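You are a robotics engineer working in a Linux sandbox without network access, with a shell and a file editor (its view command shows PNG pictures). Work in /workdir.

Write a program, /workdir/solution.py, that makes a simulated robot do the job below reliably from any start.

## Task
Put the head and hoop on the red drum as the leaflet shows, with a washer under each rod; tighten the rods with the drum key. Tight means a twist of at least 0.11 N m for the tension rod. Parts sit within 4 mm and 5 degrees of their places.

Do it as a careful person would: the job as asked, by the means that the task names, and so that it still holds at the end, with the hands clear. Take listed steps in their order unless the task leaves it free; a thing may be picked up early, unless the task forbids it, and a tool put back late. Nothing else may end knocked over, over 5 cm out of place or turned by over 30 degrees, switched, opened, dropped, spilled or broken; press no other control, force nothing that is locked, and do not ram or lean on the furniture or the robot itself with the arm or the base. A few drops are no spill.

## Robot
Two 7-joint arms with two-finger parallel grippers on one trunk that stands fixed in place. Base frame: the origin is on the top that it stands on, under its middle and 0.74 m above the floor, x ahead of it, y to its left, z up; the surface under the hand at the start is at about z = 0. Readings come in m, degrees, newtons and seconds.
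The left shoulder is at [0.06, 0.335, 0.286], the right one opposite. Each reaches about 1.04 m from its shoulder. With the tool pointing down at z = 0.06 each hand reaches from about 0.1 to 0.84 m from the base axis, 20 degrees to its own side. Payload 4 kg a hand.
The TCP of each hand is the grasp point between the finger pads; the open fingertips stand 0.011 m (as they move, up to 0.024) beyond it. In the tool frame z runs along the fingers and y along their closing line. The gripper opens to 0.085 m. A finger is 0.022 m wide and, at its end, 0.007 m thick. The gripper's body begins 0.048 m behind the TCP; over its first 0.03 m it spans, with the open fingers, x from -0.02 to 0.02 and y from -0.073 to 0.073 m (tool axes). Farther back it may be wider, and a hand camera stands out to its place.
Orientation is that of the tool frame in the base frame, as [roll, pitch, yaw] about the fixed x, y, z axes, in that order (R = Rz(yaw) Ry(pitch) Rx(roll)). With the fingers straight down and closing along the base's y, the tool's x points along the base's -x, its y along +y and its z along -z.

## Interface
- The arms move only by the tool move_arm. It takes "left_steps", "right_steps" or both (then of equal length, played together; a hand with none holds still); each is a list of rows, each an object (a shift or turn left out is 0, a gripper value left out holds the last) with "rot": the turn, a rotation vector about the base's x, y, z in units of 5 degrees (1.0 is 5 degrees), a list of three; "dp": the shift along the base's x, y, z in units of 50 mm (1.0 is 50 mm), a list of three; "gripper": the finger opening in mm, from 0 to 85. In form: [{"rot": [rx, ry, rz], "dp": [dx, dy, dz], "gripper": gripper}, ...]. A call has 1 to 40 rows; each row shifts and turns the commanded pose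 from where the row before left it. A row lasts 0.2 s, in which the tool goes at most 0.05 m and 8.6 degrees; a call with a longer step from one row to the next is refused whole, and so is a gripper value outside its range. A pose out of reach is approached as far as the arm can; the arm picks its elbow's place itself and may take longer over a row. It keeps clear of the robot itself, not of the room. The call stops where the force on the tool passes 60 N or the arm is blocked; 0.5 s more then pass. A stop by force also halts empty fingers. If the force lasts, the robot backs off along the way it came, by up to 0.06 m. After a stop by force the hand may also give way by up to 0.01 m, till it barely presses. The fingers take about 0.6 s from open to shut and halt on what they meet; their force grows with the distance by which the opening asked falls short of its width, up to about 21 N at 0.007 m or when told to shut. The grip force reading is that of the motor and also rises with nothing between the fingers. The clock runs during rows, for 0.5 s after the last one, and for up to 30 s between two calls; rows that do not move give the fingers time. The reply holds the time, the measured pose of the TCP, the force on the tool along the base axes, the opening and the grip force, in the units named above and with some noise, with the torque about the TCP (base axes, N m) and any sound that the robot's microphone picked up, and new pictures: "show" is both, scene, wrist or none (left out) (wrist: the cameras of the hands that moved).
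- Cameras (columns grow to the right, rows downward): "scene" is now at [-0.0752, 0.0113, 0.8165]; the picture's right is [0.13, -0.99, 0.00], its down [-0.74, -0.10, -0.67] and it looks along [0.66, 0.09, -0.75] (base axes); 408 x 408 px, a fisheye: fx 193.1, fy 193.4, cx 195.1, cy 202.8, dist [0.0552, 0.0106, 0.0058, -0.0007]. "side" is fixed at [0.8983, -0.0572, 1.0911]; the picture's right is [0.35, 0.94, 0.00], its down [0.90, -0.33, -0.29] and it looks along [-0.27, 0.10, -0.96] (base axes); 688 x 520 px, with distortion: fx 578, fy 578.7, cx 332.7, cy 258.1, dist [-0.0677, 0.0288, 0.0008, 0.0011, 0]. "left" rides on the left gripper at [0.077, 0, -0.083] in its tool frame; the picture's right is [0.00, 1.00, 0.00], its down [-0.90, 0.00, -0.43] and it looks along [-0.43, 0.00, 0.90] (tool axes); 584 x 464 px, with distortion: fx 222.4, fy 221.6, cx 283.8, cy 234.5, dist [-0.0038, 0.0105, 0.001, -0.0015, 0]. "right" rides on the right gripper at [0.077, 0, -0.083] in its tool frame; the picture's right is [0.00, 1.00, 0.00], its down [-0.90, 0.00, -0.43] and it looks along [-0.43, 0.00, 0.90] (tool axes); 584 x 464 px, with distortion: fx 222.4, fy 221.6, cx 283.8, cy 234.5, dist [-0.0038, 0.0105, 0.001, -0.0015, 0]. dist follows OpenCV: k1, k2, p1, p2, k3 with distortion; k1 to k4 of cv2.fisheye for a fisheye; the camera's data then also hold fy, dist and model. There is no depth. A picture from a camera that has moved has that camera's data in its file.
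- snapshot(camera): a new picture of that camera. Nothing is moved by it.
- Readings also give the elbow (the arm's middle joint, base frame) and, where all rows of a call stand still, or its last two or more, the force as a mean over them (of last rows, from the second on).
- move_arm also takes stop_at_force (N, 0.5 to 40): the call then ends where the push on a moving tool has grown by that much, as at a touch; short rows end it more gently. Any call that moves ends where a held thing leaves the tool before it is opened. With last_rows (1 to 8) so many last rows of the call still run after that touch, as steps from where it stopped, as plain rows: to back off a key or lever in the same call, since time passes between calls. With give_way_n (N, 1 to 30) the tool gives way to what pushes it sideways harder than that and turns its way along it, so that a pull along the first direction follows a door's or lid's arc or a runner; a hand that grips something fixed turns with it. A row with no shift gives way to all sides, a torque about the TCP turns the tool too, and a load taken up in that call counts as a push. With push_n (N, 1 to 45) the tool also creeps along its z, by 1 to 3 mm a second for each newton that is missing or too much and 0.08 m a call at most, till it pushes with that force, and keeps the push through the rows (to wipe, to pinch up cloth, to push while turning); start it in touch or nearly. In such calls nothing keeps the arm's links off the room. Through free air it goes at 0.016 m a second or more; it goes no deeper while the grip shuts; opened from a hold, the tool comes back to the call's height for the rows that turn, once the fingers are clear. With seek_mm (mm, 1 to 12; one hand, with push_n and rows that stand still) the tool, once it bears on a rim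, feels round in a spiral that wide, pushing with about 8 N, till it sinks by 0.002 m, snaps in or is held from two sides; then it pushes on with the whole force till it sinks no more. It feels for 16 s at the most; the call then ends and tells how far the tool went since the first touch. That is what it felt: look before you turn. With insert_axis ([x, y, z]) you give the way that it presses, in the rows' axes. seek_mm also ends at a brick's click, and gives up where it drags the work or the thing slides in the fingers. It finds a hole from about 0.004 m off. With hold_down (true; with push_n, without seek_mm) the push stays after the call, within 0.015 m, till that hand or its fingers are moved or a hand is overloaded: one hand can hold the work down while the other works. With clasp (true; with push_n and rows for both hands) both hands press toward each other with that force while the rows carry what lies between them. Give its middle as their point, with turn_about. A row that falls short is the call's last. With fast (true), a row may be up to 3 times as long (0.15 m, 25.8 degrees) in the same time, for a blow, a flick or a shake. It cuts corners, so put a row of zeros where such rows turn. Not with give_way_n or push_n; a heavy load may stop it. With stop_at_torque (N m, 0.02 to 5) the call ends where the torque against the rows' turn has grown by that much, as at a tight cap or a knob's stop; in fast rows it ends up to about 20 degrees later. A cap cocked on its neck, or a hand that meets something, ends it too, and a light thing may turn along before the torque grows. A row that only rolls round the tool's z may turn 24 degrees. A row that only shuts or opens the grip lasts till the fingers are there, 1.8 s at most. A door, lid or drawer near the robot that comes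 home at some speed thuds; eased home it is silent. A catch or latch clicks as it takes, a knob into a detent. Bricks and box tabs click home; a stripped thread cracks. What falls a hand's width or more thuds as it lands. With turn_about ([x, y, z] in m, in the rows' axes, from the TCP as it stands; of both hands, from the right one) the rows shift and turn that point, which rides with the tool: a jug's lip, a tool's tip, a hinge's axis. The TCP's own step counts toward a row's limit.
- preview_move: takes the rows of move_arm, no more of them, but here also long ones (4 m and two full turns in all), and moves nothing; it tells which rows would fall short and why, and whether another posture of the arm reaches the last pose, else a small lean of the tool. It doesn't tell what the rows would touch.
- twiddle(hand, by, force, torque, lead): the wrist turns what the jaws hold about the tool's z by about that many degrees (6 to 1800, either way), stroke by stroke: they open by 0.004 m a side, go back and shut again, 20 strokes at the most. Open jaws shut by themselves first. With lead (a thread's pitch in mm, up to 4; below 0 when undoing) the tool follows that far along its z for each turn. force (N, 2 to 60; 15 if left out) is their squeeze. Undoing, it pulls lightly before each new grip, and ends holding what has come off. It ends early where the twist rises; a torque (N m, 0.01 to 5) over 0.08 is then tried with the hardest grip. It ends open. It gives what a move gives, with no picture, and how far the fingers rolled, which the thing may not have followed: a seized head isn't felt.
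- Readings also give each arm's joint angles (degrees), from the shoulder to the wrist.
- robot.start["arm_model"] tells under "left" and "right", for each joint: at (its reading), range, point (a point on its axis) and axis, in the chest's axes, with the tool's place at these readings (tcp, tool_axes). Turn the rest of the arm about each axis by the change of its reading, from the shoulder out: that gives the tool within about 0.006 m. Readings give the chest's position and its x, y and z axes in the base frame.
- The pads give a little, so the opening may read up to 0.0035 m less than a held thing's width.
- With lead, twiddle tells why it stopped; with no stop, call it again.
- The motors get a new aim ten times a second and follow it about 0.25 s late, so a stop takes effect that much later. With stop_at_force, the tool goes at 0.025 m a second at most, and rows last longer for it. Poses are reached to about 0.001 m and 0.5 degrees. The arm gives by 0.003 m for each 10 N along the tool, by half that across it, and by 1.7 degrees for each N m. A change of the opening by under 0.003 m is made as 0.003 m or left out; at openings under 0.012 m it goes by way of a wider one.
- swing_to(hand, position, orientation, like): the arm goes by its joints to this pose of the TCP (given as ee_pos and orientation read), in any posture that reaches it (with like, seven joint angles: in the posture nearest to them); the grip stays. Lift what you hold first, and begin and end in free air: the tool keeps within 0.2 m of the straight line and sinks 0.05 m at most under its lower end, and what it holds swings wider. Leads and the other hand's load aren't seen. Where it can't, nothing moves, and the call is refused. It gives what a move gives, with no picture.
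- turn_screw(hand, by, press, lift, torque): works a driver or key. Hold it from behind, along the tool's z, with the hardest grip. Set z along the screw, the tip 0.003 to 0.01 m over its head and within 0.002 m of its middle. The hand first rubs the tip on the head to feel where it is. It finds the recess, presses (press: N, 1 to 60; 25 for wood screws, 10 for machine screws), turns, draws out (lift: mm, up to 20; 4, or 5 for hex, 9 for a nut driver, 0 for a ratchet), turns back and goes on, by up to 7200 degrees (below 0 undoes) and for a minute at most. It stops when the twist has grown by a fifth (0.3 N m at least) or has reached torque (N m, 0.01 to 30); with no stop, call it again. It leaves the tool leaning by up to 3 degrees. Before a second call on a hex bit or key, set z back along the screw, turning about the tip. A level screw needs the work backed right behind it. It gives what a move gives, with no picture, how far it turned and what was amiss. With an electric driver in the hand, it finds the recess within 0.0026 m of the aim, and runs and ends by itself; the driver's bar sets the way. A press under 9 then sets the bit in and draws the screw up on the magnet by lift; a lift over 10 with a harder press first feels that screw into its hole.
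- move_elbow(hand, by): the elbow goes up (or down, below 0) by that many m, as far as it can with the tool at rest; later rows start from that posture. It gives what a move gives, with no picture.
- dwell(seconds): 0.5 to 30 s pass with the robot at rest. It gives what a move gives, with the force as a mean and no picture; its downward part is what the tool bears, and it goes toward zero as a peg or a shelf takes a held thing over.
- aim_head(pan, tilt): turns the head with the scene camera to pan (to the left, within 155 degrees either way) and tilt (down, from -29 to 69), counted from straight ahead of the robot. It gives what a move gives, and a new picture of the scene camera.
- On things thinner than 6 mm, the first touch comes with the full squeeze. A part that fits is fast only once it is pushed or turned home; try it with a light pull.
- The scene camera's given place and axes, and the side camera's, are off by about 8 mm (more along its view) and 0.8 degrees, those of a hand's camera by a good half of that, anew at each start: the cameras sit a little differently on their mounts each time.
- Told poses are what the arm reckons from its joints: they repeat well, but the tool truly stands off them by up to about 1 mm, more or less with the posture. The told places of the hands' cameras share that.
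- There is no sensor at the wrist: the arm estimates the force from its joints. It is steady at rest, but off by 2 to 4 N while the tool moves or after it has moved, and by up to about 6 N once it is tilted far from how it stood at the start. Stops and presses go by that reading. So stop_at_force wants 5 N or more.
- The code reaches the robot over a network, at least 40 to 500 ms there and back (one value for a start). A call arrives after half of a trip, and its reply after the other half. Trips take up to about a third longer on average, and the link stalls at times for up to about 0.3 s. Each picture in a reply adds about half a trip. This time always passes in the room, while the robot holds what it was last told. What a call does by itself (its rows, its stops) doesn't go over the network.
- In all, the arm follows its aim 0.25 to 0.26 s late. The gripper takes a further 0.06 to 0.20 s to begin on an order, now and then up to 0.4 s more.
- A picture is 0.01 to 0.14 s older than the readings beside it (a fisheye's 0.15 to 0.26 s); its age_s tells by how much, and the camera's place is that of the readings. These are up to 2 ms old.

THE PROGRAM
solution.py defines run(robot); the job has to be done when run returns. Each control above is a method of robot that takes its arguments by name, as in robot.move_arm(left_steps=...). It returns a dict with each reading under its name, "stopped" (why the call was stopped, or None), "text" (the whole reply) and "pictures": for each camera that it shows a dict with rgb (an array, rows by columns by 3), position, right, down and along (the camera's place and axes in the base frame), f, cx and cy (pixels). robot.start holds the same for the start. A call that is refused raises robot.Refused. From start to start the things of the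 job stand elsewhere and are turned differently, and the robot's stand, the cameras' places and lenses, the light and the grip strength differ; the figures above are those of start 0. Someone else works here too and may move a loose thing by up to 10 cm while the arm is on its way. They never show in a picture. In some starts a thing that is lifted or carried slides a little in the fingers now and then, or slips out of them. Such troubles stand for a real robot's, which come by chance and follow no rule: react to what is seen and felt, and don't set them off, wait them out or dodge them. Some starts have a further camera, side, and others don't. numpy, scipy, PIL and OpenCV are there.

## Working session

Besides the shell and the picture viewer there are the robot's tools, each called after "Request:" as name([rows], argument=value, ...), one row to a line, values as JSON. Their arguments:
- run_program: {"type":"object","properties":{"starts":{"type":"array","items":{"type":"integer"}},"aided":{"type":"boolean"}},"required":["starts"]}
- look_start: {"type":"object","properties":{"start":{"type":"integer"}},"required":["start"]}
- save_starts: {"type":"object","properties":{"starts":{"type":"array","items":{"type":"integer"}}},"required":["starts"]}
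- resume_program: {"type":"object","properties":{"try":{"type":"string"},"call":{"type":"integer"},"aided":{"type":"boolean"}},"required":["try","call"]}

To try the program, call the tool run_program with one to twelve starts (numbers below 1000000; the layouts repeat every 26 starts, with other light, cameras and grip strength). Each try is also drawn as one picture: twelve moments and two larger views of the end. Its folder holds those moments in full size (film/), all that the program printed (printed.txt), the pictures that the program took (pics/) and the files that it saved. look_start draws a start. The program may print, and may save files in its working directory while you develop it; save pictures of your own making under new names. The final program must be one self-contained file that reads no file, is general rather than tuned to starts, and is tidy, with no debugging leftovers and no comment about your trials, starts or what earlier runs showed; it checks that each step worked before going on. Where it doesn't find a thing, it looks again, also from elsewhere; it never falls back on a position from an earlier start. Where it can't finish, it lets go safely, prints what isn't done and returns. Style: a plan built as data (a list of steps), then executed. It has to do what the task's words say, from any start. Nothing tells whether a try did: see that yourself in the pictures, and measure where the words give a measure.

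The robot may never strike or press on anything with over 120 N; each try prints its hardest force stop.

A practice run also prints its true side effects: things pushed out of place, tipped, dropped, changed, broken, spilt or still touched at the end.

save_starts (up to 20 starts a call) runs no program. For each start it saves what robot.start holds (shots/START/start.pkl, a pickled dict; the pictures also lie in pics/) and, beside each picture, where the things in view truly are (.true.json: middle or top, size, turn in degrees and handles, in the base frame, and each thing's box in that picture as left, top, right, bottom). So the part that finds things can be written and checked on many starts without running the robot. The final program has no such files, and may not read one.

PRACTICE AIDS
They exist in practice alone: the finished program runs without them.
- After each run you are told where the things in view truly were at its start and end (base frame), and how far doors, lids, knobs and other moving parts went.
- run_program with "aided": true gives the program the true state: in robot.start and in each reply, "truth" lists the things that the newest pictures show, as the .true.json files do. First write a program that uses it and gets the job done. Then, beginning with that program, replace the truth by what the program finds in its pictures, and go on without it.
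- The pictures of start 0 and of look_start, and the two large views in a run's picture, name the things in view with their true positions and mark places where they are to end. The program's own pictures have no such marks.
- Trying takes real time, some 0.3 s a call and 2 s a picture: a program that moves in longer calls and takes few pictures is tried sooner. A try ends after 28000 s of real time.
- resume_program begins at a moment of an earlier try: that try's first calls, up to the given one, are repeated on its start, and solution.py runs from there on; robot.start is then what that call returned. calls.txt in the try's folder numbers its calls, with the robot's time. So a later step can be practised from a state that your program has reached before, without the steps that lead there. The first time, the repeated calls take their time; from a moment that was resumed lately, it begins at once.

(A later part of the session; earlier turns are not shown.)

Request:
run_program(starts=[82,83,84,85,86,87,88,89,90,91,92,93], aided=false)

```text
start 82: the program ran to its end; ended at 1286 s after 602 calls; force stops 0; side effects: none; picture: runs/065_start82/film.png
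truly, at the start (base frame, m): drum shell middle [0.458, -0.027, 0.05], turned -130.0 degrees; drum head middle [0.51, -0.295, 0.069], turned 90.0 degrees; drum hoop middle [0.539, 0.334, 0.015], turned -98.0 degrees; sleeved washer middle [0.644, -0.17, 0.033], turned 90.0 degrees; sleeved washer middle [0.644, -0.132, 0.033], turned 90.0 degrees; sleeved washer middle [0.644, -0.094, 0.033], turned 90.0 degrees; sleeved washer middle [0.644, -0.056, 0.033], turned 90.0 degrees; tension rod middle [0.644, -0.018, 0.03], turned 90.0 degrees; tension rod middle [0.644, 0.02, 0.03], turned 90.0 degrees; tension rod middle [0.644, 0.058, 0.03], turned 90.0 degrees; tension rod middle [0.644, 0.096, 0.03], turned 90.0 degrees; drum key middle [0.644, 0.145, 0.05], turned -180.0 degrees; leaflet middle [0.188, 0.048, 0.133], turned 85.0 degrees; yellow patch lead middle [0.365, 0.532, 0.004]
truly, at the end (base frame, m): drum shell middle [0.458, -0.027, 0.05], turned -130.0 degrees; drum head middle [0.458, -0.027, 0.093], turned 90.0 degrees; drum hoop middle [0.458, -0.027, 0.098], turned -130.0 degrees; sleeved washer middle [0.58, -0.016, 0.097], turned 91.0 degrees; sleeved washer middle [0.448, 0.095, 0.097], turned -176.0 degrees; sleeved washer middle [0.337, -0.037, 0.097], turned -84.0 degrees; sleeved washer middle [0.469, -0.148, 0.097], turned -86.0 degrees; tension rod middle [0.58, -0.016, 0.083], turned 45.0 degrees; tension rod middle [0.448, 0.095, 0.083], turned 135.0 degrees; tension rod middle [0.337, -0.037, 0.083], turned -136.0 degrees; tension rod middle [0.469, -0.148, 0.083], turned -51.0 degrees; yellow patch lead middle [0.365, 0.532, 0.004]; microphone barrel middle [0.29, -0.63, 0.052], turned -90.0 degrees; green patch lead middle [0.365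, 0.625, 0.004]; yellow patch plug middle [0.226, 0.508, 0.008], turned -90.0 degrees; yellow patch plug middle [0.226, 0.556, 0.008], turned -90.0 degrees
The drum is assembled.

start 83: the program ran to its end; ended at 1432 s after 674 calls; force stops 0; side effects: none; picture: runs/065_start83/film.png
truly, at the start (base frame, m): drum shell middle [0.534, -0.065, 0.05], turned -87.0 degrees; drum head middle [0.56, -0.295, 0.069], turned 90.0 degrees; drum hoop middle [0.487, 0.29, 0.015], turned 176.0 degrees; sleeved washer middle [0.694, -0.17, 0.033], turned 90.0 degrees; sleeved washer middle [0.694, -0.132, 0.033], turned 90.0 degrees; sleeved washer middle [0.694, -0.094, 0.033], turned 90.0 degrees; sleeved washer middle [0.694, -0.056, 0.033], turned 90.0 degrees; tension rod middle [0.694, -0.018, 0.03], turned 90.0 degrees; tension rod middle [0.694, 0.02, 0.03], turned 90.0 degrees; tension rod middle [0.694, 0.058, 0.03], turned 90.0 degrees; tension rod middle [0.694, 0.096, 0.03], turned 90.0 degrees; leaflet middle [0.26, -0.121, 0.133], turned 99.0 degrees; drum key middle [0.694, 0.145, 0.05], turned -180.0 degrees; yellow patch lead middle [0.415, 0.532, 0.004]
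truly, at the end (base frame, m): drum shell middle [0.533, -0.064, 0.05], turned -88.0 degrees; drum head middle [0.533, -0.063, 0.093], turned 74.0 degrees; drum hoop middle [0.534, -0.063, 0.098], turned -178.0 degrees; sleeved washer middle [0.617, 0.026, 0.097], turned 137.0 degrees; sleeved washer middle [0.444, 0.02, 0.097], turned -140.0 degrees; sleeved washer middle [0.45, -0.153, 0.097], turned -44.0 degrees; sleeved washer middle [0.622, -0.147, 0.097], turned 46.0 degrees; tension rod middle [0.616, 0.026, 0.083], turned 89.0 degrees; tension rod middle [0.444, 0.019, 0.083], turned 177.0 degrees; tension rod middle [0.45, -0.153, 0.083], turned -90.0 degrees; tension rod middle [0.623, -0.147, 0.083], turned -8.0 degrees; yellow patch lead middle [0.415, 0.532, 0.004]; microphone barrel middle [0.34, -0.63, 0.052], turned -90.0 degrees; yellow patch plug middle [0.276, 0.508, 0.008], turned -90.0 degrees; yellow patch plug middle [0.276, 0.556, 0.008], turned -90.0 degrees; green patch lead middle [0.415, 0.625, 0.004]
put the hoop on the head: the hoop is no longer where it was
The drum is assembled.

start 84: the program ran to its end; ended at 1286 s after 601 calls; force stops 0; side effects: none; picture: runs/065_start84/film.png
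truly, at the start (base frame, m): drum shell middle [0.485, 0.038, 0.05], turned -109.0 degrees; drum head middle [0.56, -0.295, 0.069], turned 90.0 degrees; drum hoop middle [0.546, 0.34, 0.015], turned -26.0 degrees; sleeved washer middle [0.694, -0.17, 0.033], turned 90.0 degrees; sleeved washer middle [0.694, -0.132, 0.033], turned 90.0 degrees; sleeved washer middle [0.694, -0.094, 0.033], turned 90.0 degrees; sleeved washer middle [0.694, -0.056, 0.033], turned 90.0 degrees; tension rod middle [0.694, -0.018, 0.03], turned 90.0 degrees; tension rod middle [0.694, 0.02, 0.03], turned 90.0 degrees; tension rod middle [0.694, 0.058, 0.03], turned 90.0 degrees; tension rod middle [0.694, 0.096, 0.03], turned 90.0 degrees; leaflet middle [0.241, -0.033, 0.133], turned 88.0 degrees; drum key middle [0.694, 0.145, 0.05], turned -180.0 degrees; yellow patch lead middle [0.415, 0.532, 0.004]; yellow patch plug middle [0.276, 0.508, 0.008], turned -90.0 degrees
truly, at the end (base frame, m): drum shell middle [0.483, 0.038, 0.05], turned -110.0 degrees; drum head middle [0.483, 0.038, 0.093], turned 90.0 degrees; drum hoop middle [0.483, 0.038, 0.098], turned -20.0 degrees; sleeved washer middle [0.593, 0.09, 0.097], turned 114.0 degrees; sleeved washer middle [0.431, 0.148, 0.097], turned -156.0 degrees; sleeved washer middle [0.373, -0.014, 0.097], turned -67.0 degrees; sleeved washer middle [0.535, -0.072, 0.097], turned -66.0 degrees; tension rod middle [0.593, 0.09, 0.083], turned 60.0 degrees; tension rod middle [0.431, 0.148, 0.083], turned 165.0 degrees; tension rod middle [0.373, -0.014, 0.083], turned -114.0 degrees; tension rod middle [0.535, -0.072, 0.083], turned -24.0 degrees; yellow patch lead middle [0.415, 0.532, 0.004]; microphone barrel middle [0.34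, -0.63, 0.052], turned -90.0 degrees; yellow patch plug middle [0.276, 0.508, 0.008], turned -90.0 degrees; yellow patch plug middle [0.276, 0.556, 0.008], turned -90.0 degrees; green patch lead middle [0.415, 0.625, 0.004]
The drum is assembled.

start 85: the program ran to its end; ended at 260 s after 121 calls; force stops 0; side effects: none; picture: runs/065_start85/film.png
truly, at the start (base frame, m): drum shell middle [0.504, -0.034, 0.05], turned -89.0 degrees; drum head middle [0.56, -0.295, 0.069], turned 90.0 degrees; drum hoop middle [0.508, 0.228, 0.015], turned -2.0 degrees; sleeved washer middle [0.694, -0.17, 0.033], turned 90.0 degrees; sleeved washer middle [0.694, -0.132, 0.033], turned 90.0 degrees; sleeved washer middle [0.694, -0.094, 0.033], turned 90.0 degrees; sleeved washer middle [0.694, -0.056, 0.033], turned 90.0 degrees; tension rod middle [0.694, -0.018, 0.03], turned 90.0 degrees; tension rod middle [0.694, 0.02, 0.03], turned 90.0 degrees; tension rod middle [0.694, 0.058, 0.03], turned 90.0 degrees; tension rod middle [0.694, 0.096, 0.03], turned 90.0 degrees; leaflet middle [0.241, -0.052, 0.133], turned 96.0 degrees
truly, at the end (base frame, m): drum shell middle [0.504, -0.034, 0.05], turned -89.0 degrees; drum head middle [0.505, -0.035, 0.093], turned 90.0 degrees; drum hoop middle [0.508, 0.228, 0.015], turned -2.0 degrees; sleeved washer middle [0.694, -0.17, 0.033], turned 90.0 degrees; sleeved washer middle [0.694, -0.132, 0.033], turned 90.0 degrees; sleeved washer middle [0.694, -0.094, 0.033], turned 90.0 degrees; sleeved washer middle [0.694, -0.056, 0.033], turned 90.0 degrees; tension rod middle [0.694, -0.018, 0.03], turned 90.0 degrees; tension rod middle [0.694, 0.02, 0.03], turned 90.0 degrees; tension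 rod middle [0.694, 0.058, 0.03], turned 90.0 degrees; tension rod middle [0.694, 0.096, 0.03], turned 90.0 degrees; yellow patch lead middle [0.415, 0.532, 0.004]; microphone barrel middle [0.34, -0.63, 0.052], turned -90.0 degrees; yellow patch plug middle [0.276, 0.508, 0.008], turned -90.0 degrees; yellow patch plug middle [0.276, 0.556, 0.008], turned -90.0 degrees; green patch lead middle [0.415, 0.625, 0.004]
put the hoop on the head: the hoop is no longer where it was
put the hoop on the head: the hoop is no longer where it was
put the hoop on the head: the hoop is no longer where it was
put the hoop on the head: the left hand did not get there
Not done: put the hoop on the head; put washer 1 on its ear; put washer 2 on its ear; put washer 3 on its ear; put washer 4 on its ear; put rod 1 into its lug; put rod 2 into its lug; put rod 3 into its lug; put rod 4 into its lug; run rod 1 down; run rod 2 down; run rod 3 down; run rod 4 down; tighten rod 4; tighten rod 2; tighten rod 1; tighten rod 3; put the key back; move the hands clear

start 86: the program ran to its end; ended at 1203 s after 605 calls; force stops 0; side effects: none; picture: runs/065_start86/film.png
truly, at the start (base frame, m): drum shell middle [0.509, 0.024, 0.05], turned -14.0 degrees; drum head middle [0.56, -0.295, 0.069], turned 90.0 degrees; drum hoop middle [0.569, 0.328, 0.015], turned -83.0 degrees; sleeved washer middle [0.694, -0.17, 0.033], turned 90.0 degrees; sleeved washer middle [0.694, -0.132, 0.033], turned 90.0 degrees; sleeved washer middle [0.694, -0.094, 0.033], turned 91.0 degrees; sleeved washer middle [0.694, -0.056, 0.033], turned 90.0 degrees; tension rod middle [0.694, -0.018, 0.03], turned 90.0 degrees; tension rod middle [0.694, 0.02, 0.03], turned 90.0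 degrees; tension rod middle [0.694, 0.058, 0.03], turned 90.0 degrees; tension rod middle [0.694, 0.096, 0.03], turned 90.0 degrees; leaflet middle [0.241, -0.016, 0.133], turned 97.0 degrees; drum key middle [0.694, 0.145, 0.05], turned -180.0 degrees
truly, at the end (base frame, m): drum shell middle [0.509, 0.023, 0.05], turned -15.0 degrees; drum head middle [0.508, 0.022, 0.093], turned 88.0 degrees; drum hoop middle [0.509, 0.023, 0.098], turned -105.0 degrees; sleeved washer middle [0.615, 0.084, 0.097], turned 119.0 degrees; sleeved washer middle [0.448, 0.129, 0.097], turned -154.0 degrees; sleeved washer middle [0.403, -0.038, 0.097], turned -62.0 degrees; sleeved washer middle [0.569, -0.083, 0.097], turned -61.0 degrees; tension rod middle [0.614, 0.084, 0.083], turned 69.0 degrees; tension rod middle [0.448, 0.129, 0.083], turned 162.0 degrees; tension rod middle [0.403, -0.038, 0.083], turned -110.0 degrees; tension rod middle [0.57, -0.083, 0.083], turned -25.0 degrees; yellow patch lead middle [0.415, 0.532, 0.004]; microphone barrel middle [0.34, -0.63, 0.052], turned -90.0 degrees; yellow patch plug middle [0.276, 0.508, 0.008], turned -90.0 degrees; yellow patch plug middle [0.276, 0.556, 0.008], turned -90.0 degrees; green patch lead middle [0.415, 0.625, 0.004]
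The drum is assembled.

start 87: the program ran to its end; ended at 1417 s after 679 calls; force stops 0; side effects: none; picture: runs/065_start87/film.png
truly, at the start (base frame, m): drum shell middle [0.505, -0.049, 0.05], turned -173.0 degrees; drum head middle [0.56, -0.295, 0.069], turned 90.0 degrees; drum hoop middle [0.522, 0.266, 0.015], turned -86.0 degrees; sleeved washer middle [0.694, -0.17, 0.033], turned 90.0 degrees; sleeved washer middle [0.694, -0.132, 0.033], turned 90.0 degrees; sleeved washer middle [0.694, -0.094, 0.033], turned 90.0 degrees; sleeved washer middle [0.694, -0.056, 0.033], turned 90.0 degrees; tension rod middle [0.694, -0.018, 0.03], turned 90.0 degrees; tension rod middle [0.694, 0.02, 0.03], turned 90.0 degrees; tension rod middle [0.694, 0.058, 0.03], turned 90.0 degrees; tension rod middle [0.694, 0.096, 0.03], turned 90.0 degrees; microphone barrel middle [0.34, -0.63, 0.052], turned -90.0 degrees; microphone body middle [0.37, -0.73, 0.024], turned -90.0 degrees; leaflet middle [0.195, 0.001, 0.133], turned 84.0 degrees; shock washer middle [0.26, -0.74, 0.007], turned -90.0 degrees
truly, at the end (base frame, m): drum shell middle [0.504, -0.048, 0.05], turned -173.0 degrees; drum head middle [0.503, -0.048, 0.093], turned 74.0 degrees; drum hoop middle [0.504, -0.048, 0.098], turned -83.0 degrees; sleeved washer middle [0.58, 0.047, 0.097], turned 140.0 degrees; sleeved washer middle [0.408, 0.028, 0.097], turned -131.0 degrees; sleeved washer middle [0.428, -0.143, 0.097], turned -39.0 degrees; sleeved washer middle [0.599, -0.124, 0.097], turned -40.0 degrees; tension rod middle [0.428, -0.144, 0.083], turned -87.0 degrees; tension rod middle [0.599, -0.124, 0.083], turned -7.0 degrees; yellow patch lead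 middle [0.415, 0.532, 0.004]; microphone barrel middle [0.34, -0.63, 0.052], turned -90.0 degrees; yellow patch plug middle [0.276, 0.508, 0.008], turned -90.0 degrees; green patch lead middle [0.415, 0.625, 0.004]; yellow patch plug middle [0.276, 0.556, 0.008], turned -90.0 degrees; green patch plug middle [0.276, 0.601, 0.008], turned -90.0 degrees; green patch plug middle [0.276, 0.649, 0.008], turned -90.0 degrees
put rod 3 into its lug: a part slipped from the fingers
put the key back: a part slipped from the fingers
The drum is assembled.

start 88: the program ran to its end; ended at 1226 s after 588 calls; force stops 0; side effects: none; picture: runs/065_start88/film.png
truly, at the start (base frame, m): drum shell middle [0.506, -0.009, 0.05], turned -132.0 degrees; drum head middle [0.56, -0.295, 0.069], turned 90.0 degrees; drum hoop middle [0.554, 0.332, 0.015], turned -139.0 degrees; sleeved washer middle [0.695, -0.17, 0.033], turned 92.0 degrees; sleeved washer middle [0.694, -0.132, 0.033], turned 90.0 degrees; sleeved washer middle [0.694, -0.094, 0.033], turned 90.0 degrees; sleeved washer middle [0.694, -0.056, 0.033], turned 90.0 degrees; tension rod middle [0.694, -0.018, 0.03], turned 90.0 degrees; tension rod middle [0.694, 0.02, 0.03], turned 90.0 degrees; tension rod middle [0.694, 0.058, 0.03], turned 90.0 degrees; tension rod middle [0.694, 0.096, 0.03], turned 90.0 degrees; leaflet middle [0.215, 0.039, 0.133], turned 82.0 degrees; drum key middle [0.694, 0.145, 0.05], turned -180.0 degrees; yellow patch lead middle [0.415, 0.532, 0.004]
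truly, at the end (base frame, m): drum shell middle [0.505, -0.009, 0.05], turned -132.0 degrees; drum head middle [0.505, -0.008, 0.093], turned 90.0 degrees; drum hoop middle [0.505, -0.008, 0.098], turned -132.0 degrees; sleeved washer middle [0.627, -0.002, 0.097], turned 92.0 degrees; sleeved washer middle [0.499, 0.113, 0.097], turned -178.0 degrees; sleeved washer middle [0.384, -0.015, 0.097], turned -88.0 degrees; sleeved washer middle [0.512, -0.13, 0.097], turned -88.0 degrees; tension rod middle [0.627, -0.003, 0.083], turned 44.0 degrees; tension rod middle [0.499, 0.113, 0.083], turned 141.0 degrees; tension rod middle [0.384, -0.015, 0.083], turned -129.0 degrees; tension rod middle [0.512, -0.131, 0.083], turned -44.0 degrees; yellow patch lead middle [0.415, 0.532, 0.004]; microphone barrel middle [0.34, -0.63, 0.052], turned -90.0 degrees; yellow patch plug middle [0.276, 0.508, 0.008], turned -90.0 degrees; yellow patch plug middle [0.276, 0.556, 0.008], turned -90.0 degrees; green patch lead middle [0.415, 0.625, 0.004]
The drum is assembled.

start 89: the program ran to its end; ended at 1416 s after 682 calls; force stops 0; side effects: none; picture: runs/065_start89/film.png
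truly, at the start (base frame, m): drum shell middle [0.506, -0.027, 0.05], turned -25.0 degrees; drum head middle [0.56, -0.295, 0.069], turned 90.0 degrees; drum hoop middle [0.5, 0.294, 0.015], turned 18.0 degrees; sleeved washer middle [0.694, -0.17, 0.033], turned 90.0 degrees; sleeved washer middle [0.694, -0.132, 0.033], turned 90.0 degrees; sleeved washer middle [0.694, -0.094, 0.033], turned 90.0 degrees; sleeved washer middle [0.694, -0.056, 0.033], turned 90.0 degrees; tension rod middle [0.694, -0.018, 0.03], turned 90.0 degrees; tension rod middle [0.694, 0.02, 0.03], turned 90.0 degrees; tension rod middle [0.694, 0.058, 0.03], turned 90.0 degrees; tension rod middle [0.694, 0.096, 0.03], turned 90.0 degrees; leaflet middle [0.205, -0.015, 0.133], turned 98.0 degrees; drum key middle [0.694, 0.145, 0.05], turned -180.0 degrees; yellow patch plug middle [0.276, 0.508, 0.008], turned -90.0 degrees; yellow patch lead middle [0.415, 0.532, 0.004]
truly, at the end (base frame, m): drum shell middle [0.505, -0.027, 0.05], turned -25.0 degrees; drum head middle [0.504, -0.026, 0.093], turned 89.0 degrees; drum hoop middle [0.505, -0.026, 0.098], turned -25.0 degrees; sleeved washer middle [0.62, 0.015, 0.097], turned 109.0 degrees; sleeved washer middle [0.464, 0.088, 0.097], turned -161.0 degrees; sleeved washer middle [0.39, -0.068, 0.097], turned -71.0 degrees; sleeved washer middle [0.546, -0.141, 0.097], turned -72.0 degrees; tension rod middle [0.62, 0.015, 0.083], turned 60.0 degrees; tension rod middle [0.464, 0.088, 0.083], turned 157.0 degrees; tension rod middle [0.39, -0.068, 0.083], turned -128.0 degrees; tension rod middle [0.546, -0.142, 0.083], turned -51.0 degrees; yellow patch lead middle [0.415, 0.532, 0.004]; microphone barrel middle [0.34,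 -0.63, 0.052], turned -90.0 degrees; yellow patch plug middle [0.276, 0.508, 0.008], turned -90.0 degrees; green patch lead middle [0.415, 0.625, 0.004]; yellow patch plug middle [0.276, 0.556, 0.008], turned -90.0 degrees
put rod 1 into its lug: a part slipped from the fingers
put rod 1 into its lug: a part slipped from the fingers
run rod 3 down: a part slipped from the fingers
The drum is assembled.

start 90: the program ran to its end; ended at 1694 s after 722 calls; force stops 0; side effects: none; picture: runs/065_start90/film.png
truly, at the start (base frame, m): drum shell middle [0.516, -0.043, 0.05], turned 109.0 degrees; drum head middle [0.56, -0.295, 0.069], turned 90.0 degrees; drum hoop middle [0.525, 0.253, 0.015], turned -172.0 degrees; sleeved washer middle [0.694, -0.17, 0.033], turned 90.0 degrees; sleeved washer middle [0.694, -0.132, 0.033], turned 90.0 degrees; sleeved washer middle [0.694, -0.094, 0.033], turned 90.0 degrees; sleeved washer middle [0.694, -0.056, 0.033], turned 90.0 degrees; tension rod middle [0.694, -0.018, 0.03], turned 90.0 degrees; tension rod middle [0.694, 0.02, 0.03], turned 90.0 degrees; tension rod middle [0.694, 0.058, 0.03], turned 90.0 degrees; tension rod middle [0.694, 0.096, 0.03], turned 90.0 degrees; drum key middle [0.694, 0.145, 0.05], turned -180.0 degrees; leaflet middle [0.207, -0.041, 0.133], turned 95.0 degrees
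truly, at the end (base frame, m): drum shell middle [0.515, -0.043, 0.05], turned 108.0 degrees; drum head middle [0.516, -0.042, 0.093], turned 89.0 degrees; drum hoop middle [0.516, -0.042, 0.098], turned -162.0 degrees; sleeved washer middle [0.57, 0.067, 0.097], turned 153.0 degrees; sleeved washer middle [0.407, 0.012, 0.097], turned -118.0 degrees; sleeved washer middle [0.461, -0.151, 0.097], turned -28.0 degrees; sleeved washer middle [0.624, -0.097, 0.097], turned 62.0 degrees; tension rod middle [0.57, 0.066, 0.083], turned 105.0 degrees; tension rod middle [0.406, 0.012, 0.083], turned -154.0 degrees; tension rod middle [0.461, -0.152, 0.083], turned -75.0 degrees; tension rod middle [0.624, -0.097, 0.083], turned 6.0 degrees; yellow patch lead middle [0.415, 0.532, 0.004]; microphone barrel middle [0.34, -0.63, 0.052], turned -90.0 degrees; yellow patch plug middle [0.276, 0.508, 0.008], turned -90.0 degrees; green patch lead middle [0.415, 0.625, 0.004]; yellow patch plug middle [0.276, 0.556, 0.008], turned -90.0 degrees
run rod 1 down: a part slipped from the fingers
put the key back: a part slipped from the fingers
The drum is assembled.

start 91: the program ran to its end; ended at 1228 s after 598 calls; force stops 0; side effects: none; picture: runs/065_start91/film.png
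truly, at the start (base frame, m): drum shell middle [0.502, -0.019, 0.05], turned 83.0 degrees; drum head middle [0.56, -0.295, 0.069], turned 90.0 degrees; drum hoop middle [0.521, 0.366, 0.015], turned -173.0 degrees; sleeved washer middle [0.694, -0.17, 0.033], turned 90.0 degrees; sleeved washer middle [0.694, -0.132, 0.033], turned 90.0 degrees; sleeved washer middle [0.694, -0.094, 0.033], turned 90.0 degrees; sleeved washer middle [0.694, -0.056, 0.033], turned 90.0 degrees; tension rod middle [0.694, -0.018, 0.03], turned 90.0 degrees; tension rod middle [0.694, 0.02, 0.03], turned 90.0 degrees; tension rod middle [0.694, 0.058, 0.03], turned 90.0 degrees; tension rod middle [0.694, 0.096, 0.03], turned 90.0 degrees; drum key middle [0.694, 0.145, 0.05], turned -180.0 degrees; yellow patch lead middle [0.415, 0.532, 0.004]; leaflet middle [0.227, -0.021, 0.133], turned 81.0 degrees; yellow patch plug middle [0.276, 0.508, 0.008], turned -90.0 degrees; yellow patch plug middle [0.276, 0.556, 0.008], turned -90.0 degrees
truly, at the end (base frame, m): drum shell middle [0.502, -0.019, 0.05], turned 82.0 degrees; drum head middle [0.501, -0.019, 0.093], turned 89.0 degrees; drum hoop middle [0.502, -0.019, 0.098], turned 172.0 degrees; sleeved washer middle [0.599, 0.055, 0.097], turned 126.0 degrees; sleeved washer middle [0.428, 0.078, 0.097], turned -144.0 degrees; sleeved washer middle [0.405, -0.093, 0.097], turned -54.0 degrees; sleeved washer middle [0.576, -0.116, 0.097], turned -54.0 degrees; tension rod middle [0.599, 0.055, 0.083], turned 72.0 degrees; tension rod middle [0.428, 0.078, 0.083], turned 176.0 degrees; tension rod middle [0.405, -0.093, 0.083], turned -101.0 degrees; tension rod middle [0.575, -0.116, 0.083], turned -18.0 degrees; yellow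 patch lead middle [0.415, 0.532, 0.004]; microphone barrel middle [0.34, -0.63, 0.052], turned -90.0 degrees; yellow patch plug middle [0.276, 0.508, 0.008], turned -90.0 degrees; green patch lead middle [0.415, 0.625, 0.004]; yellow patch plug middle [0.276, 0.556, 0.008], turned -90.0 degrees
The drum is assembled.

start 92: the program ran to its end; ended at 1267 s after 609 calls; force stops 0; side effects: none; picture: runs/065_start92/film.png
truly, at the start (base frame, m): drum shell middle [0.502, 0.027, 0.05], turned 63.0 degrees; drum head middle [0.56, -0.295, 0.069], turned 90.0 degrees; drum hoop middle [0.559, 0.332, 0.015], turned 176.0 degrees; sleeved washer middle [0.694, -0.17, 0.033], turned 90.0 degrees; sleeved washer middle [0.694, -0.132, 0.033], turned 90.0 degrees; sleeved washer middle [0.694, -0.094, 0.033], turned 90.0 degrees; sleeved washer middle [0.694, -0.056, 0.033], turned 90.0 degrees; tension rod middle [0.694, -0.018, 0.03], turned 90.0 degrees; tension rod middle [0.694, 0.02, 0.03], turned 90.0 degrees; tension rod middle [0.694, 0.058, 0.03], turned 90.0 degrees; tension rod middle [0.694, 0.096, 0.03], turned 90.0 degrees; leaflet middle [0.227, -0.042, 0.133], turned 92.0 degrees; drum key middle [0.694, 0.145, 0.05], turned -180.0 degrees; yellow patch lead middle [0.415, 0.532, 0.004]; yellow patch plug middle [0.276, 0.508, 0.008], turned -90.0 degrees
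truly, at the end (base frame, m): drum shell middle [0.501, 0.027, 0.05], turned 63.0 degrees; drum head middle [0.501, 0.028, 0.093], turned 90.0 degrees; drum hoop middle [0.501, 0.028, 0.098], turned -118.0 degrees; sleeved washer middle [0.618, 0.064, 0.097], turned 107.0 degrees; sleeved washer middle [0.465, 0.144, 0.097], turned -164.0 degrees; sleeved washer middle [0.385, -0.009, 0.097], turned -74.0 degrees; sleeved washer middle [0.538, -0.089, 0.097], turned -73.0 degrees; tension rod middle [0.618, 0.064, 0.083], turned 58.0 degrees; tension rod middle [0.465, 0.144, 0.083], turned 156.0 degrees; tension rod middle [0.385, -0.01, 0.083], turned -130.0 degrees; tension rod middle [0.538, -0.089, 0.083], turned -39.0 degrees; yellow patch lead middle [0.415, 0.532, 0.004]; microphone barrel middle [0.34, -0.63, 0.052], turned -90.0 degrees; yellow patch plug middle [0.276, 0.508, 0.008], turned -90.0 degrees; yellow patch plug middle [0.276, 0.556, 0.008], turned -90.0 degrees; green patch lead middle [0.415, 0.625, 0.004]
The drum is assembled.

start 93: the program ran to its end; ended at 1613 s after 770 calls; force stops 0; side effects: none; picture: runs/065_start93/film.png
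truly, at the start (base frame, m): drum shell middle [0.519, 0.046, 0.05], turned 63.0 degrees; drum head middle [0.56, -0.295, 0.069], turned 90.0 degrees; drum hoop middle [0.618, 0.333, 0.015], turned -15.0 degrees; sleeved washer middle [0.694, -0.17, 0.033], turned 90.0 degrees; sleeved washer middle [0.694, -0.132, 0.033], turned 90.0 degrees; sleeved washer middle [0.694, -0.094, 0.033], turned 90.0 degrees; sleeved washer middle [0.694, -0.056, 0.033], turned 90.0 degrees; tension rod middle [0.694, -0.018, 0.03], turned 90.0 degrees; tension rod middle [0.694, 0.02, 0.03], turned 90.0 degrees; tension rod middle [0.694, 0.058, 0.03], turned 90.0 degrees; tension rod middle [0.694, 0.096, 0.03], turned 90.0 degrees; leaflet middle [0.244, -0.056, 0.133], turned 82.0 degrees
truly, at the end (base frame, m): drum shell middle [0.519, 0.046, 0.05], turned 63.0 degrees; drum head middle [0.519, 0.047, 0.093], turned 89.0 degrees; drum hoop middle [0.519, 0.047, 0.098], turned -27.0 degrees; sleeved washer middle [0.636, 0.083, 0.097], turned 110.0 degrees; sleeved washer middle [0.483, 0.162, 0.097], turned -164.0 degrees; sleeved washer middle [0.403, 0.009, 0.097], turned -73.0 degrees; sleeved washer middle [0.557, -0.07, 0.097], turned -73.0 degrees; tension rod middle [0.635, 0.083, 0.083], turned 58.0 degrees; tension rod middle [0.482, 0.162, 0.083], turned 139.0 degrees; tension rod middle [0.403, 0.009, 0.083], turned -122.0 degrees; tension rod middle [0.556, -0.07, 0.083], turned -47.0 degrees; yellow patch lead middle [0.415, 0.532, 0.004]; microphone barrel middle [0.34, -0.63, 0.052], turned -90.0 degrees; yellow patch plug middle [0.276, 0.508, 0.008], turned -90.0 degrees; green patch lead middle [0.415, 0.625, 0.004]; yellow patch plug middle [0.276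, 0.556, 0.008], turned -90.0 degrees
run rod 3 down: a part slipped from the fingers
run rod 3 down: the key could not be picked up
The drum is assembled.
```

View /workdir/runs/065_start87/film.png

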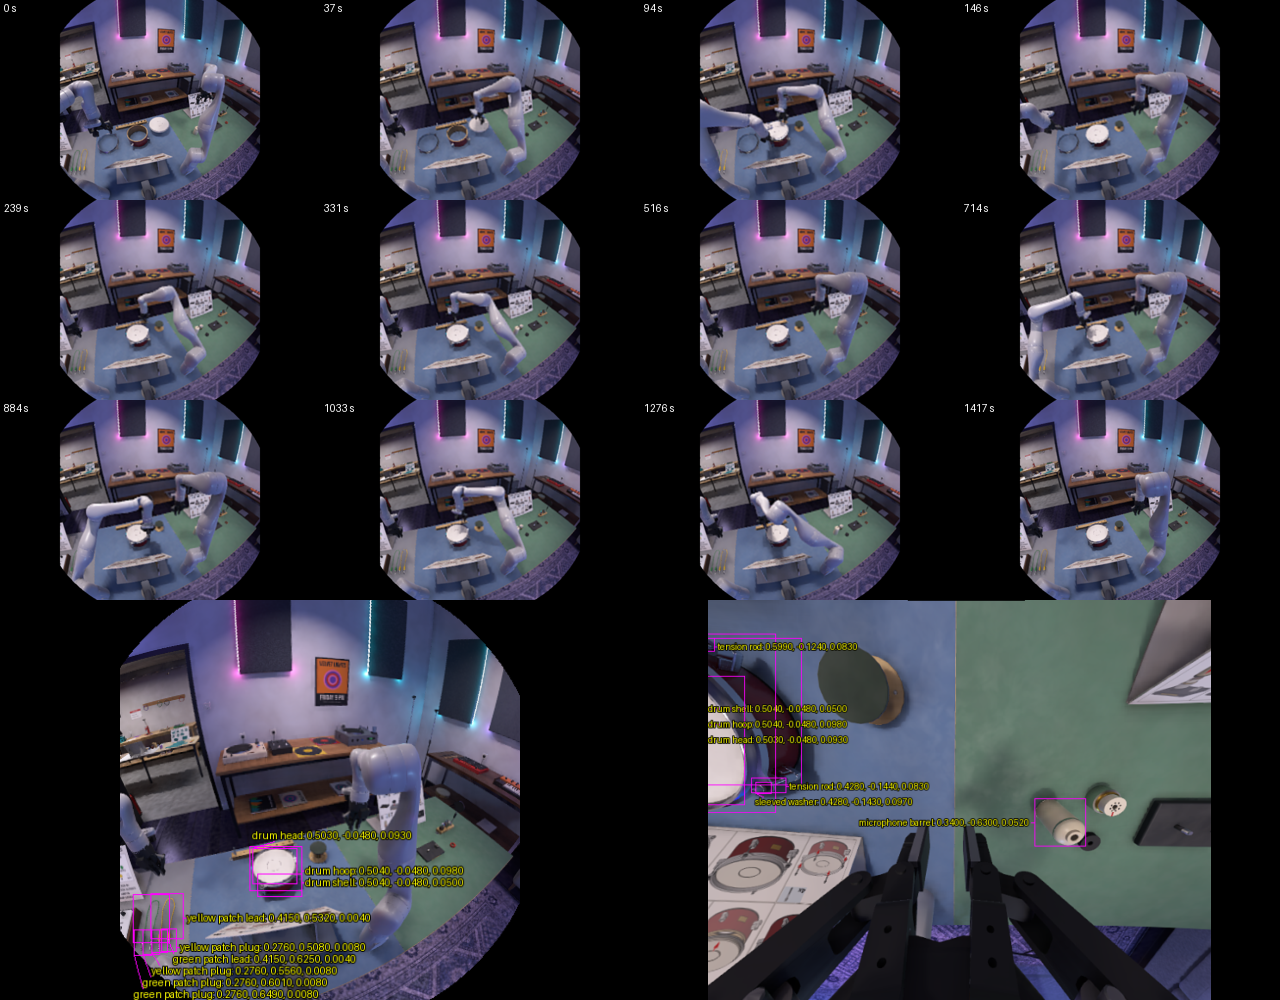

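View /workdir/runs/065_start85/film.png

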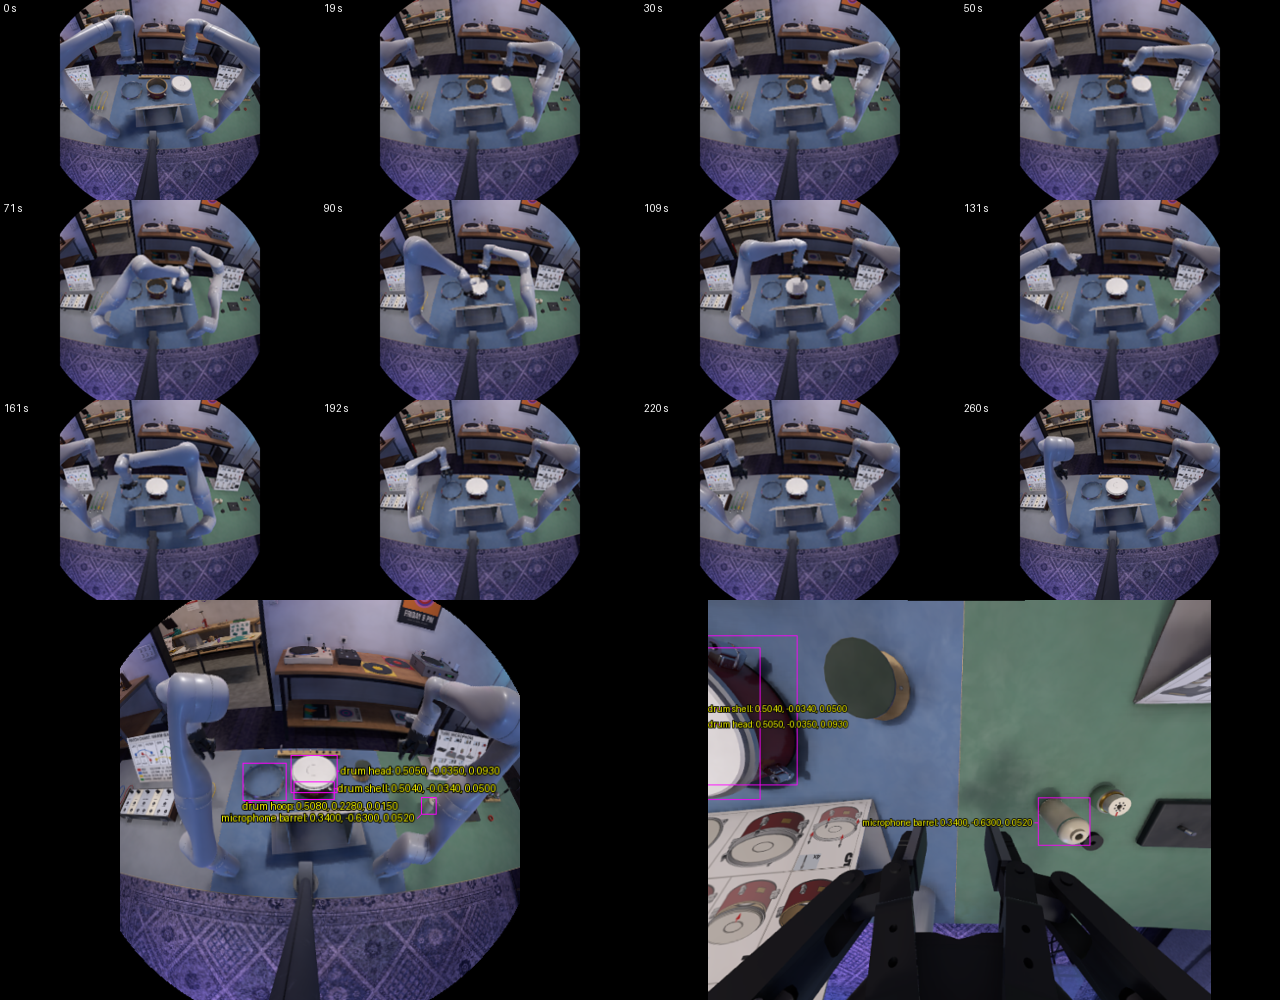

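```bash
cd /workdir; cat src/f_clasp.py; ls runs/065_start85 runs/065_start85/pics | head -80
```

```text
# ---------------------------------------------------------------- head and hoop, carried between both hands

CLASP_OPENING, CLASP_LEAN, CLASP_FORCE = 0.040, 15.0, 12.0
CLASP_TOUCH = np.array([FINGER_HALF, 0.0, fingertip(CLASP_OPENING) - 0.0105])


@dataclass
class Rim:
    """The edge by which a round part is clasped, and the height at which the part is carried."""
    radius: float
    z: float
    tall: float
    carried: float


HEAD_RIM, HOOP_RIM = Rim(HEAD_RADIUS, 0.0, 0.018, SHELL_TOP + 0.028), Rim(*HOOP_LIP, 0.030, SKIN + 0.018)


def clasp_poses(job, rim, part, azimuth, gap=0.0):
    """Each hand with the edges of its two fingers against the rim, the left one at this heading."""
    out, tilt = np.sqrt(rim.radius ** 2 - (CLASP_OPENING / 2) ** 2) + gap, turn([*part.tilt, 0.0])
    return {hand: pose_with(CLASP_TOUCH, part.at + tilt @ (rim.z * UP + out * heading(a)), tilt @ tool_axes(a + 180, CLASP_LEAN, a))
            for hand, a in ((job.left, azimuth), (job.right, azimuth + 180))}


def choose_clasp(job, rim, part, spins):
    """The heading to take a part by and the turn to give it, for the most room and reach."""
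    hull, seat = gripper_points(CLASP_OPENING), Spot(level(job.drum.at, HEAD_SEAT))

    def room(spot, azimuth):
        poses = clasp_poses(job, rim, spot, azimuth, 0.008)
        gaps = [job.gaps(pose.point(hull), drum=not on_drum(job, spot)).min() for pose in poses.values()]
        reach = [hand.spare_reach(pose.shifted((rim.carried - spot.at[2]) * UP)) + 0.02 for hand, pose in poses.items()]
        return min(*gaps, *reach, 0.03)

    def awkward(azimuth, spin):
        over_ear = rim is HOOP_RIM and 4 < abs(wrap(azimuth - part.yaw, 90)) < 22
        return 0.00004 * abs(azimuth - bearing(part.at) - 90) + 0.00002 * abs(spin) + 0.008 * over_ear
    options = [(min(room(part, a), room(seat, a + spin)), a, spin) for a in range(20, 165, 5) for spin in spins if 40 <= a + spin <= 150]
    margin, azimuth, spin = max(options, key=lambda option: option[0] - awkward(*option[1:]))
    if margin < 0.002:
        raise Trouble("there is no room for the hands")
    return azimuth, spin


class Clasp:
    """A round part squeezed between the two hands."""

    def __init__(self, job, rim, part, spins):
        self.job, self.rig, self.rim, self.part = job, job.rig, rim, part
        self.azimuth, self.spin = choose_clasp(job, rim, part, spins)
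        self.spun = 0.0

    def poses(self, gap):
        return clasp_poses(self.job, self.rim, self.part, self.azimuth, gap)

    def hover(self):
        poses = self.poses(0.007)
        for hand in sorted(poses, key=lambda hand: -hand.outward * self.part.at[1]):
            hand.travel(poses[hand].shifted((self.rim.tall - self.rim.z + 0.03) * UP), CRUISE, CLASP_OPENING)

    def close(self):
        if self.rig.move(self.poses(0.007), 0.005, stop_at_force=8):
            raise Trouble("a hand met something beside the part")
        gap = -0.004
        self.job.left.braced = self.job.right.braced = True
        while True:
            self.rig.move(self.poses(gap), 0.003)
            lack = CLASP_FORCE - self.squeeze()
            if lack < 1.5:
                self.job.clasp = self
                return
            gap -= min(lack / 2500, 0.002)
            if gap < -0.013:
                raise Trouble("the hands found nothing between them")

    def squeeze(self):
        self.rig.call("dwell", seconds=0.5)
        push = self.job.left.read("contact_force") - self.job.right.read("contact_force")
        return float(push @ heading(self.azimuth + self.spun)) / 2

    def where(self):
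        """The middle of the part's foot: the four fingers centre the part between them."""
        return np.mean([hand.pose.point(CLASP_TOUCH) for hand in self.rig.hands], 0) - self.rim.z * UP

    def carry(self, shift, spin=0.0, tilt=(0.0, 0.0), step=0.012, **options):
        """Shift the part, and turn it about the middle of its foot."""
        pivot, swing = self.where(), np.array([tilt[0], tilt[1], spin])
        count = int(np.ceil(max(norm(shift) / step, norm(swing) / 2.5, 2)))
        shares = np.r_[0.3, np.ones(count - 1), 0.3].cumsum() / (count - 0.4)
        paths = {hand: [Pose(pivot + u * shift + turn(u * swing) @ (hand.aim.at - pivot), turn(u * swing) @ hand.aim.axes)
                        for u in [*shares, 1.0, 1.0]] for hand in self.rig.hands}
        self.spun += spin
        return self.rig.play(paths, **options)

    def carry_over(self, place, spin):
        """Up to the carrying height, and across to a place."""
        for goal, angle, step in ((self.where(), 0.0, 0.008), (place, spin, 0.012)):
            stopped = self.carry(level(goal, self.rim.carried) - self.where(), angle, step=step)
            if stopped:
                raise Trouble(f"the hands were stopped while carrying ({stopped})")
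            if self.squeeze() < 0.4 * CLASP_FORCE:
                self.job.clasp = None
                raise Trouble("the part slipped from the hands")

    def lower(self, by, force):
        return self.carry(-by * UP, step=0.003, stop_at_force=force)

    def open(self):
        self.rig.move({hand: hand.aim.shifted(0.015 * heading(self.azimuth + self.spun + 90 - 90 * hand.outward))
                       for hand in self.rig.hands}, 0.003)
        self.job.left.braced = self.job.right.braced = False
        self.job.clasp = None
        self.rig.move({hand: hand.aim.shifted(0.05 * UP) for hand in self.rig.hands}, 0.015)
        self.rig.call("dwell", seconds=0.5)

    def put_back(self):
        self.carry_over(self.part.at, -self.spun)
        self.lower(self.where()[2] - self.part.at[2], 10)
        self.open()


def on_drum(job, part):
    return norm(level(part.at - job.drum.at)) < 0.03


def relocate_head(job):
    """The head, on its stand or wherever else it has come to lie."""
    def anywhere(views):
        return next((ring for z in (HEAD_ON_STAND, SHELL_TOP - 0.01, 0.0) if (ring := find_head(views[-1], z)) is not None), None)
    hand = job.alone(job.right)
    ring = seek(hand, overviews(hand, -0.22), anywhere, "the head")
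    return Spot(seek(hand, above(ring, hand, ring[2] + 0.17), lambda views: find_ring(views[-1], ring, 0.02), "the head's ring")
                - HEAD_TALL * UP)


def press_head(job, side):
    """Ease a head that has caught on the shell's edge home with the open fingers."""
    hand = job.alone(job.right)
    touch = pose_with(fingertip(WIDE_OPEN) * UP, job.ring, tool_axes(side))
    hand.travel(touch.shifted(0.02 * UP), CRUISE, WIDE_OPEN)
    hand.feel(touch.shifted(-0.003 * UP), 12, 0.004)
    hand.travel(touch.shifted(0.04 * UP))


def fit_head(job):
    head, job.head = job.head or relocate_head(job), None
    if not on_drum(job, head):
        locate_shell(job)
    clasp = Clasp(job, HEAD_RIM, head, (0, -15, -30, -45, 15, 30))
    clasp.hover()
    ring = find_ring(job.right.look(), head.at + HEAD_TALL * UP)
    if ring is None:
        raise Trouble("the head is no longer where it was")
    head.at = level(ring, head.at[2])
    clasp.close()
    clasp.carry_over(job.drum.at, clasp.spin)
    for attempt in range(4):
        ring = find_ring(job.right.look(), clasp.where() + HEAD_TALL * UP)
        if ring is None:
            raise Trouble("the head is not seen between the hands")
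        if norm(level(job.ring - ring)) < 0.0008 or attempt == 3:
            break
        clasp.carry(level(job.ring - ring), step=0.005)
    if clasp.lower(ring[2] - job.ring[2] - 0.001, 10) and clasp.where()[2] > HEAD_SEAT + 0.008:
        raise Trouble("the head does not go over the shell")
    clasp.open()
    for attempt in range(3):
        ring = find_ring(job.right.look(), job.ring)
        if ring is None or norm(level(ring - job.ring)) > 0.006 or attempt == 2 and ring[2] > job.ring[2] + 0.0013:
            raise Trouble("the head does not sit on the shell")
        if ring[2] <= job.ring[2] + 0.0013:
            break
        press_head(job, clasp.azimuth + clasp.spun + 90 * attempt)
    job.ring = level(ring, job.ring[2])
    job.drum_shape.append((HEAD_RADIUS, HEAD_SEAT + 0.008))


def measure_left_camera(job):
    calibrate(job.alone(job.left), job.ring)


def locate_hoop(job):
    """The hoop with its ears, on the table or loosely on the drum."""
    hand = job.alone(job.left)
    centre = seek(hand, overviews(hand, 0.22), lambda views: find_hoop(views[-1:], job.drum.at), "the hoop")
    views = [hand.look_from(pose, CRUISE) for pose in above(centre, hand, centre[2] + 0.27, 2)]
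    centre = find_flat_hoop(views, grid(centre, 0.012, 0.003, centre[2]))
    yaw = None if centre is None else find_ears(views, Spot(centre), least=0.15)
    if yaw is None:
        raise Trouble("the hoop's ears were not found")
    return Spot(centre, yaw)


def views_of_drum(job, views=None):
    """Views of the drum, by default those of both cameras, each of them measuring against the head's ring."""
    views = views or [hand.look() for hand in job.rig.hands]
    rings = [find_ring(view, job.ring) for view in views]
    if all(ring is None for ring in rings):
        raise Trouble("the drum is no longer where it was")
    for view, ring in zip(views, rings):
        view.eye = view.eye if ring is None else view.eye + job.ring - ring
    return views


def with_ears(job, views, hoop):
    if hoop is None:
        raise Trouble("the hoop is not seen over the drum")
    yaw = find_ears(views, hoop, job.drum.yaw + np.arange(-8, 8.1, 0.5), 0.15)
    return Spot(hoop.at, job.drum.yaw if yaw is None else yaw, hoop.tilt)


def set_hoop(job, hoop):
    """Clasp the hoop, line its ears up with the lugs and lower it; give where it then lies."""
    clasp = Clasp(job, HOOP_RIM, hoop, wrap(job.drum.yaw - hoop.yaw, 90) + np.array([-90, 0, 90]))
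    clasp.hover()
    seen = resting_hoop([hand.look() for hand in job.rig.hands], level(hoop.at, HOOP_LOOSE * on_drum(job, hoop)))
    if seen is None or norm(level(seen.at - hoop.at)) > 0.008:
        raise Trouble("the hoop is no longer where it was")
    hoop.at, hoop.tilt = seen.at, seen.tilt
    clasp.close()
    clasp.carry_over(job.drum.at, clasp.spin)
    for attempt in range(5):
        views = views_of_drum(job)
        hoop = with_ears(job, views, refit_hoop(views, Spot(clasp.where()), 0.006, 8.0))
        shift, spin = level(0.7 * job.ring + 0.3 * job.drum.at, job.ring[2] + 0.007) - hoop.at, job.drum.yaw - hoop.yaw
        if norm(shift[:2]) < 0.001 and abs(shift[2]) < 0.003 and norm(hoop.tilt) < 1.0 and abs(spin) < 0.7 or attempt == 4:
            break
        clasp.carry(shift, 0.8 * spin, -0.7 * np.array(hoop.tilt), 0.005)
    clasp.lower(hoop.at[2] - HOOP_LOOSE, 14)
    clasp.open()
    return hoop_on_drum(job, views_of_drum(job))


def hoop_on_drum(job, views):
    return with_ears(job, views, resting_hoop(views, level(job.drum.at, HOOP_LOOSE)))


def inspect_hoop(job, hand):
    return hoop_on_drum(job, views_of_drum(job, [job.alone(hand).look_from(pose) for pose in across(job.ring, hand)]))


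def is_down(hoop):
    return hoop.at[2] < HOOP_LOOSE + CAUGHT_LIFT / 2


def seat_hoop(job, hand, hoop):
    """Slide a hoop that has caught on the head's edge off it, with shut fingers against its wall; give where it lies."""
    for beyond in (0.001, 0.0025):
        if is_down(hoop):
            break
        high = bearing(hoop.tilt) + 90
        wall = job.ring + 0.008 * UP + HOOP_INNER_TOP[0] * heading(high)
        touch = pose_with(np.array([FINGER_HALF, 0.0, fingertip(0.0)]), wall, tool_axes(high))
        inside = touch.shifted(-0.012 * heading(high))
        job.alone(hand).travel(inside, CRUISE, 0.0)
        hand.feel(touch.shifted(beyond * heading(high)), 8.0)
        hand.move(inside, 0.004)
        hoop = inspect_hoop(job, hand)
    return hoop


def fit_hoop_on(job):
    hoop = locate_hoop(job)
    for tolerance in (0.003, 0.0035, 0.0045):
        hoop = set_hoop(job, hoop)
        hoop = seat_hoop(job, job.on_side(job.ring + 0.1 * heading(bearing(hoop.tilt) + 90)), hoop)
        off = max(norm(level(hoop.at) + LUG_CIRCLE * heading(hoop.yaw + 90 * k) - job.lug(k)) for k in range(4))
        if off < tolerance and is_down(hoop):
            job.drum_shape += [(0.112, EAR_SEAT), (HOOP_LIP[0], HOOP_SEAT + HOOP_RIM.tall)]
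            job.lug_top = EAR_SEAT
            return
    raise Trouble("the hoop does not sit on the head")
runs/065_start85:
calls.txt
film
film.png
pics
printed.txt
solution.py

runs/065_start85/pics:
000_left.json
000_left.png
000_right.json
000_right.png
000_scene.json
000_scene.png
000_side.json
000_side.png
005_right.json
005_right.png
007_right.json
007_right.png
010_right.json
010_right.png
012_right.json
012_right.png
015_right.json
015_right.png
017_right.json
017_right.png
020_right.json
020_right.png
022_right.json
022_right.png
025_right.json
025_right.png
027_right.json
027_right.png
030_right.json
030_right.png
032_right.json
032_right.png
035_right.json
035_right.png
037_right.json
037_right.png
042_right.json
042_right.png
055_right.json
055_right.png
057_right.json
057_right.png
063_right.json
063_right.png
067_left.json
067_left.png
070_left.json
070_left.png
072_left.json
072_left.png
074_left.json
074_left.png
077_left.json
077_left.png
079_left.json
079_left.png
081_left.json
081_left.png
084_left.json
084_left.png
086_left.json
086_left.png
089_left.json
089_left.png
091_left.json
091_left.png
094_left.json
094_left.png
098_left.json
098_left.png
099_right.json
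```

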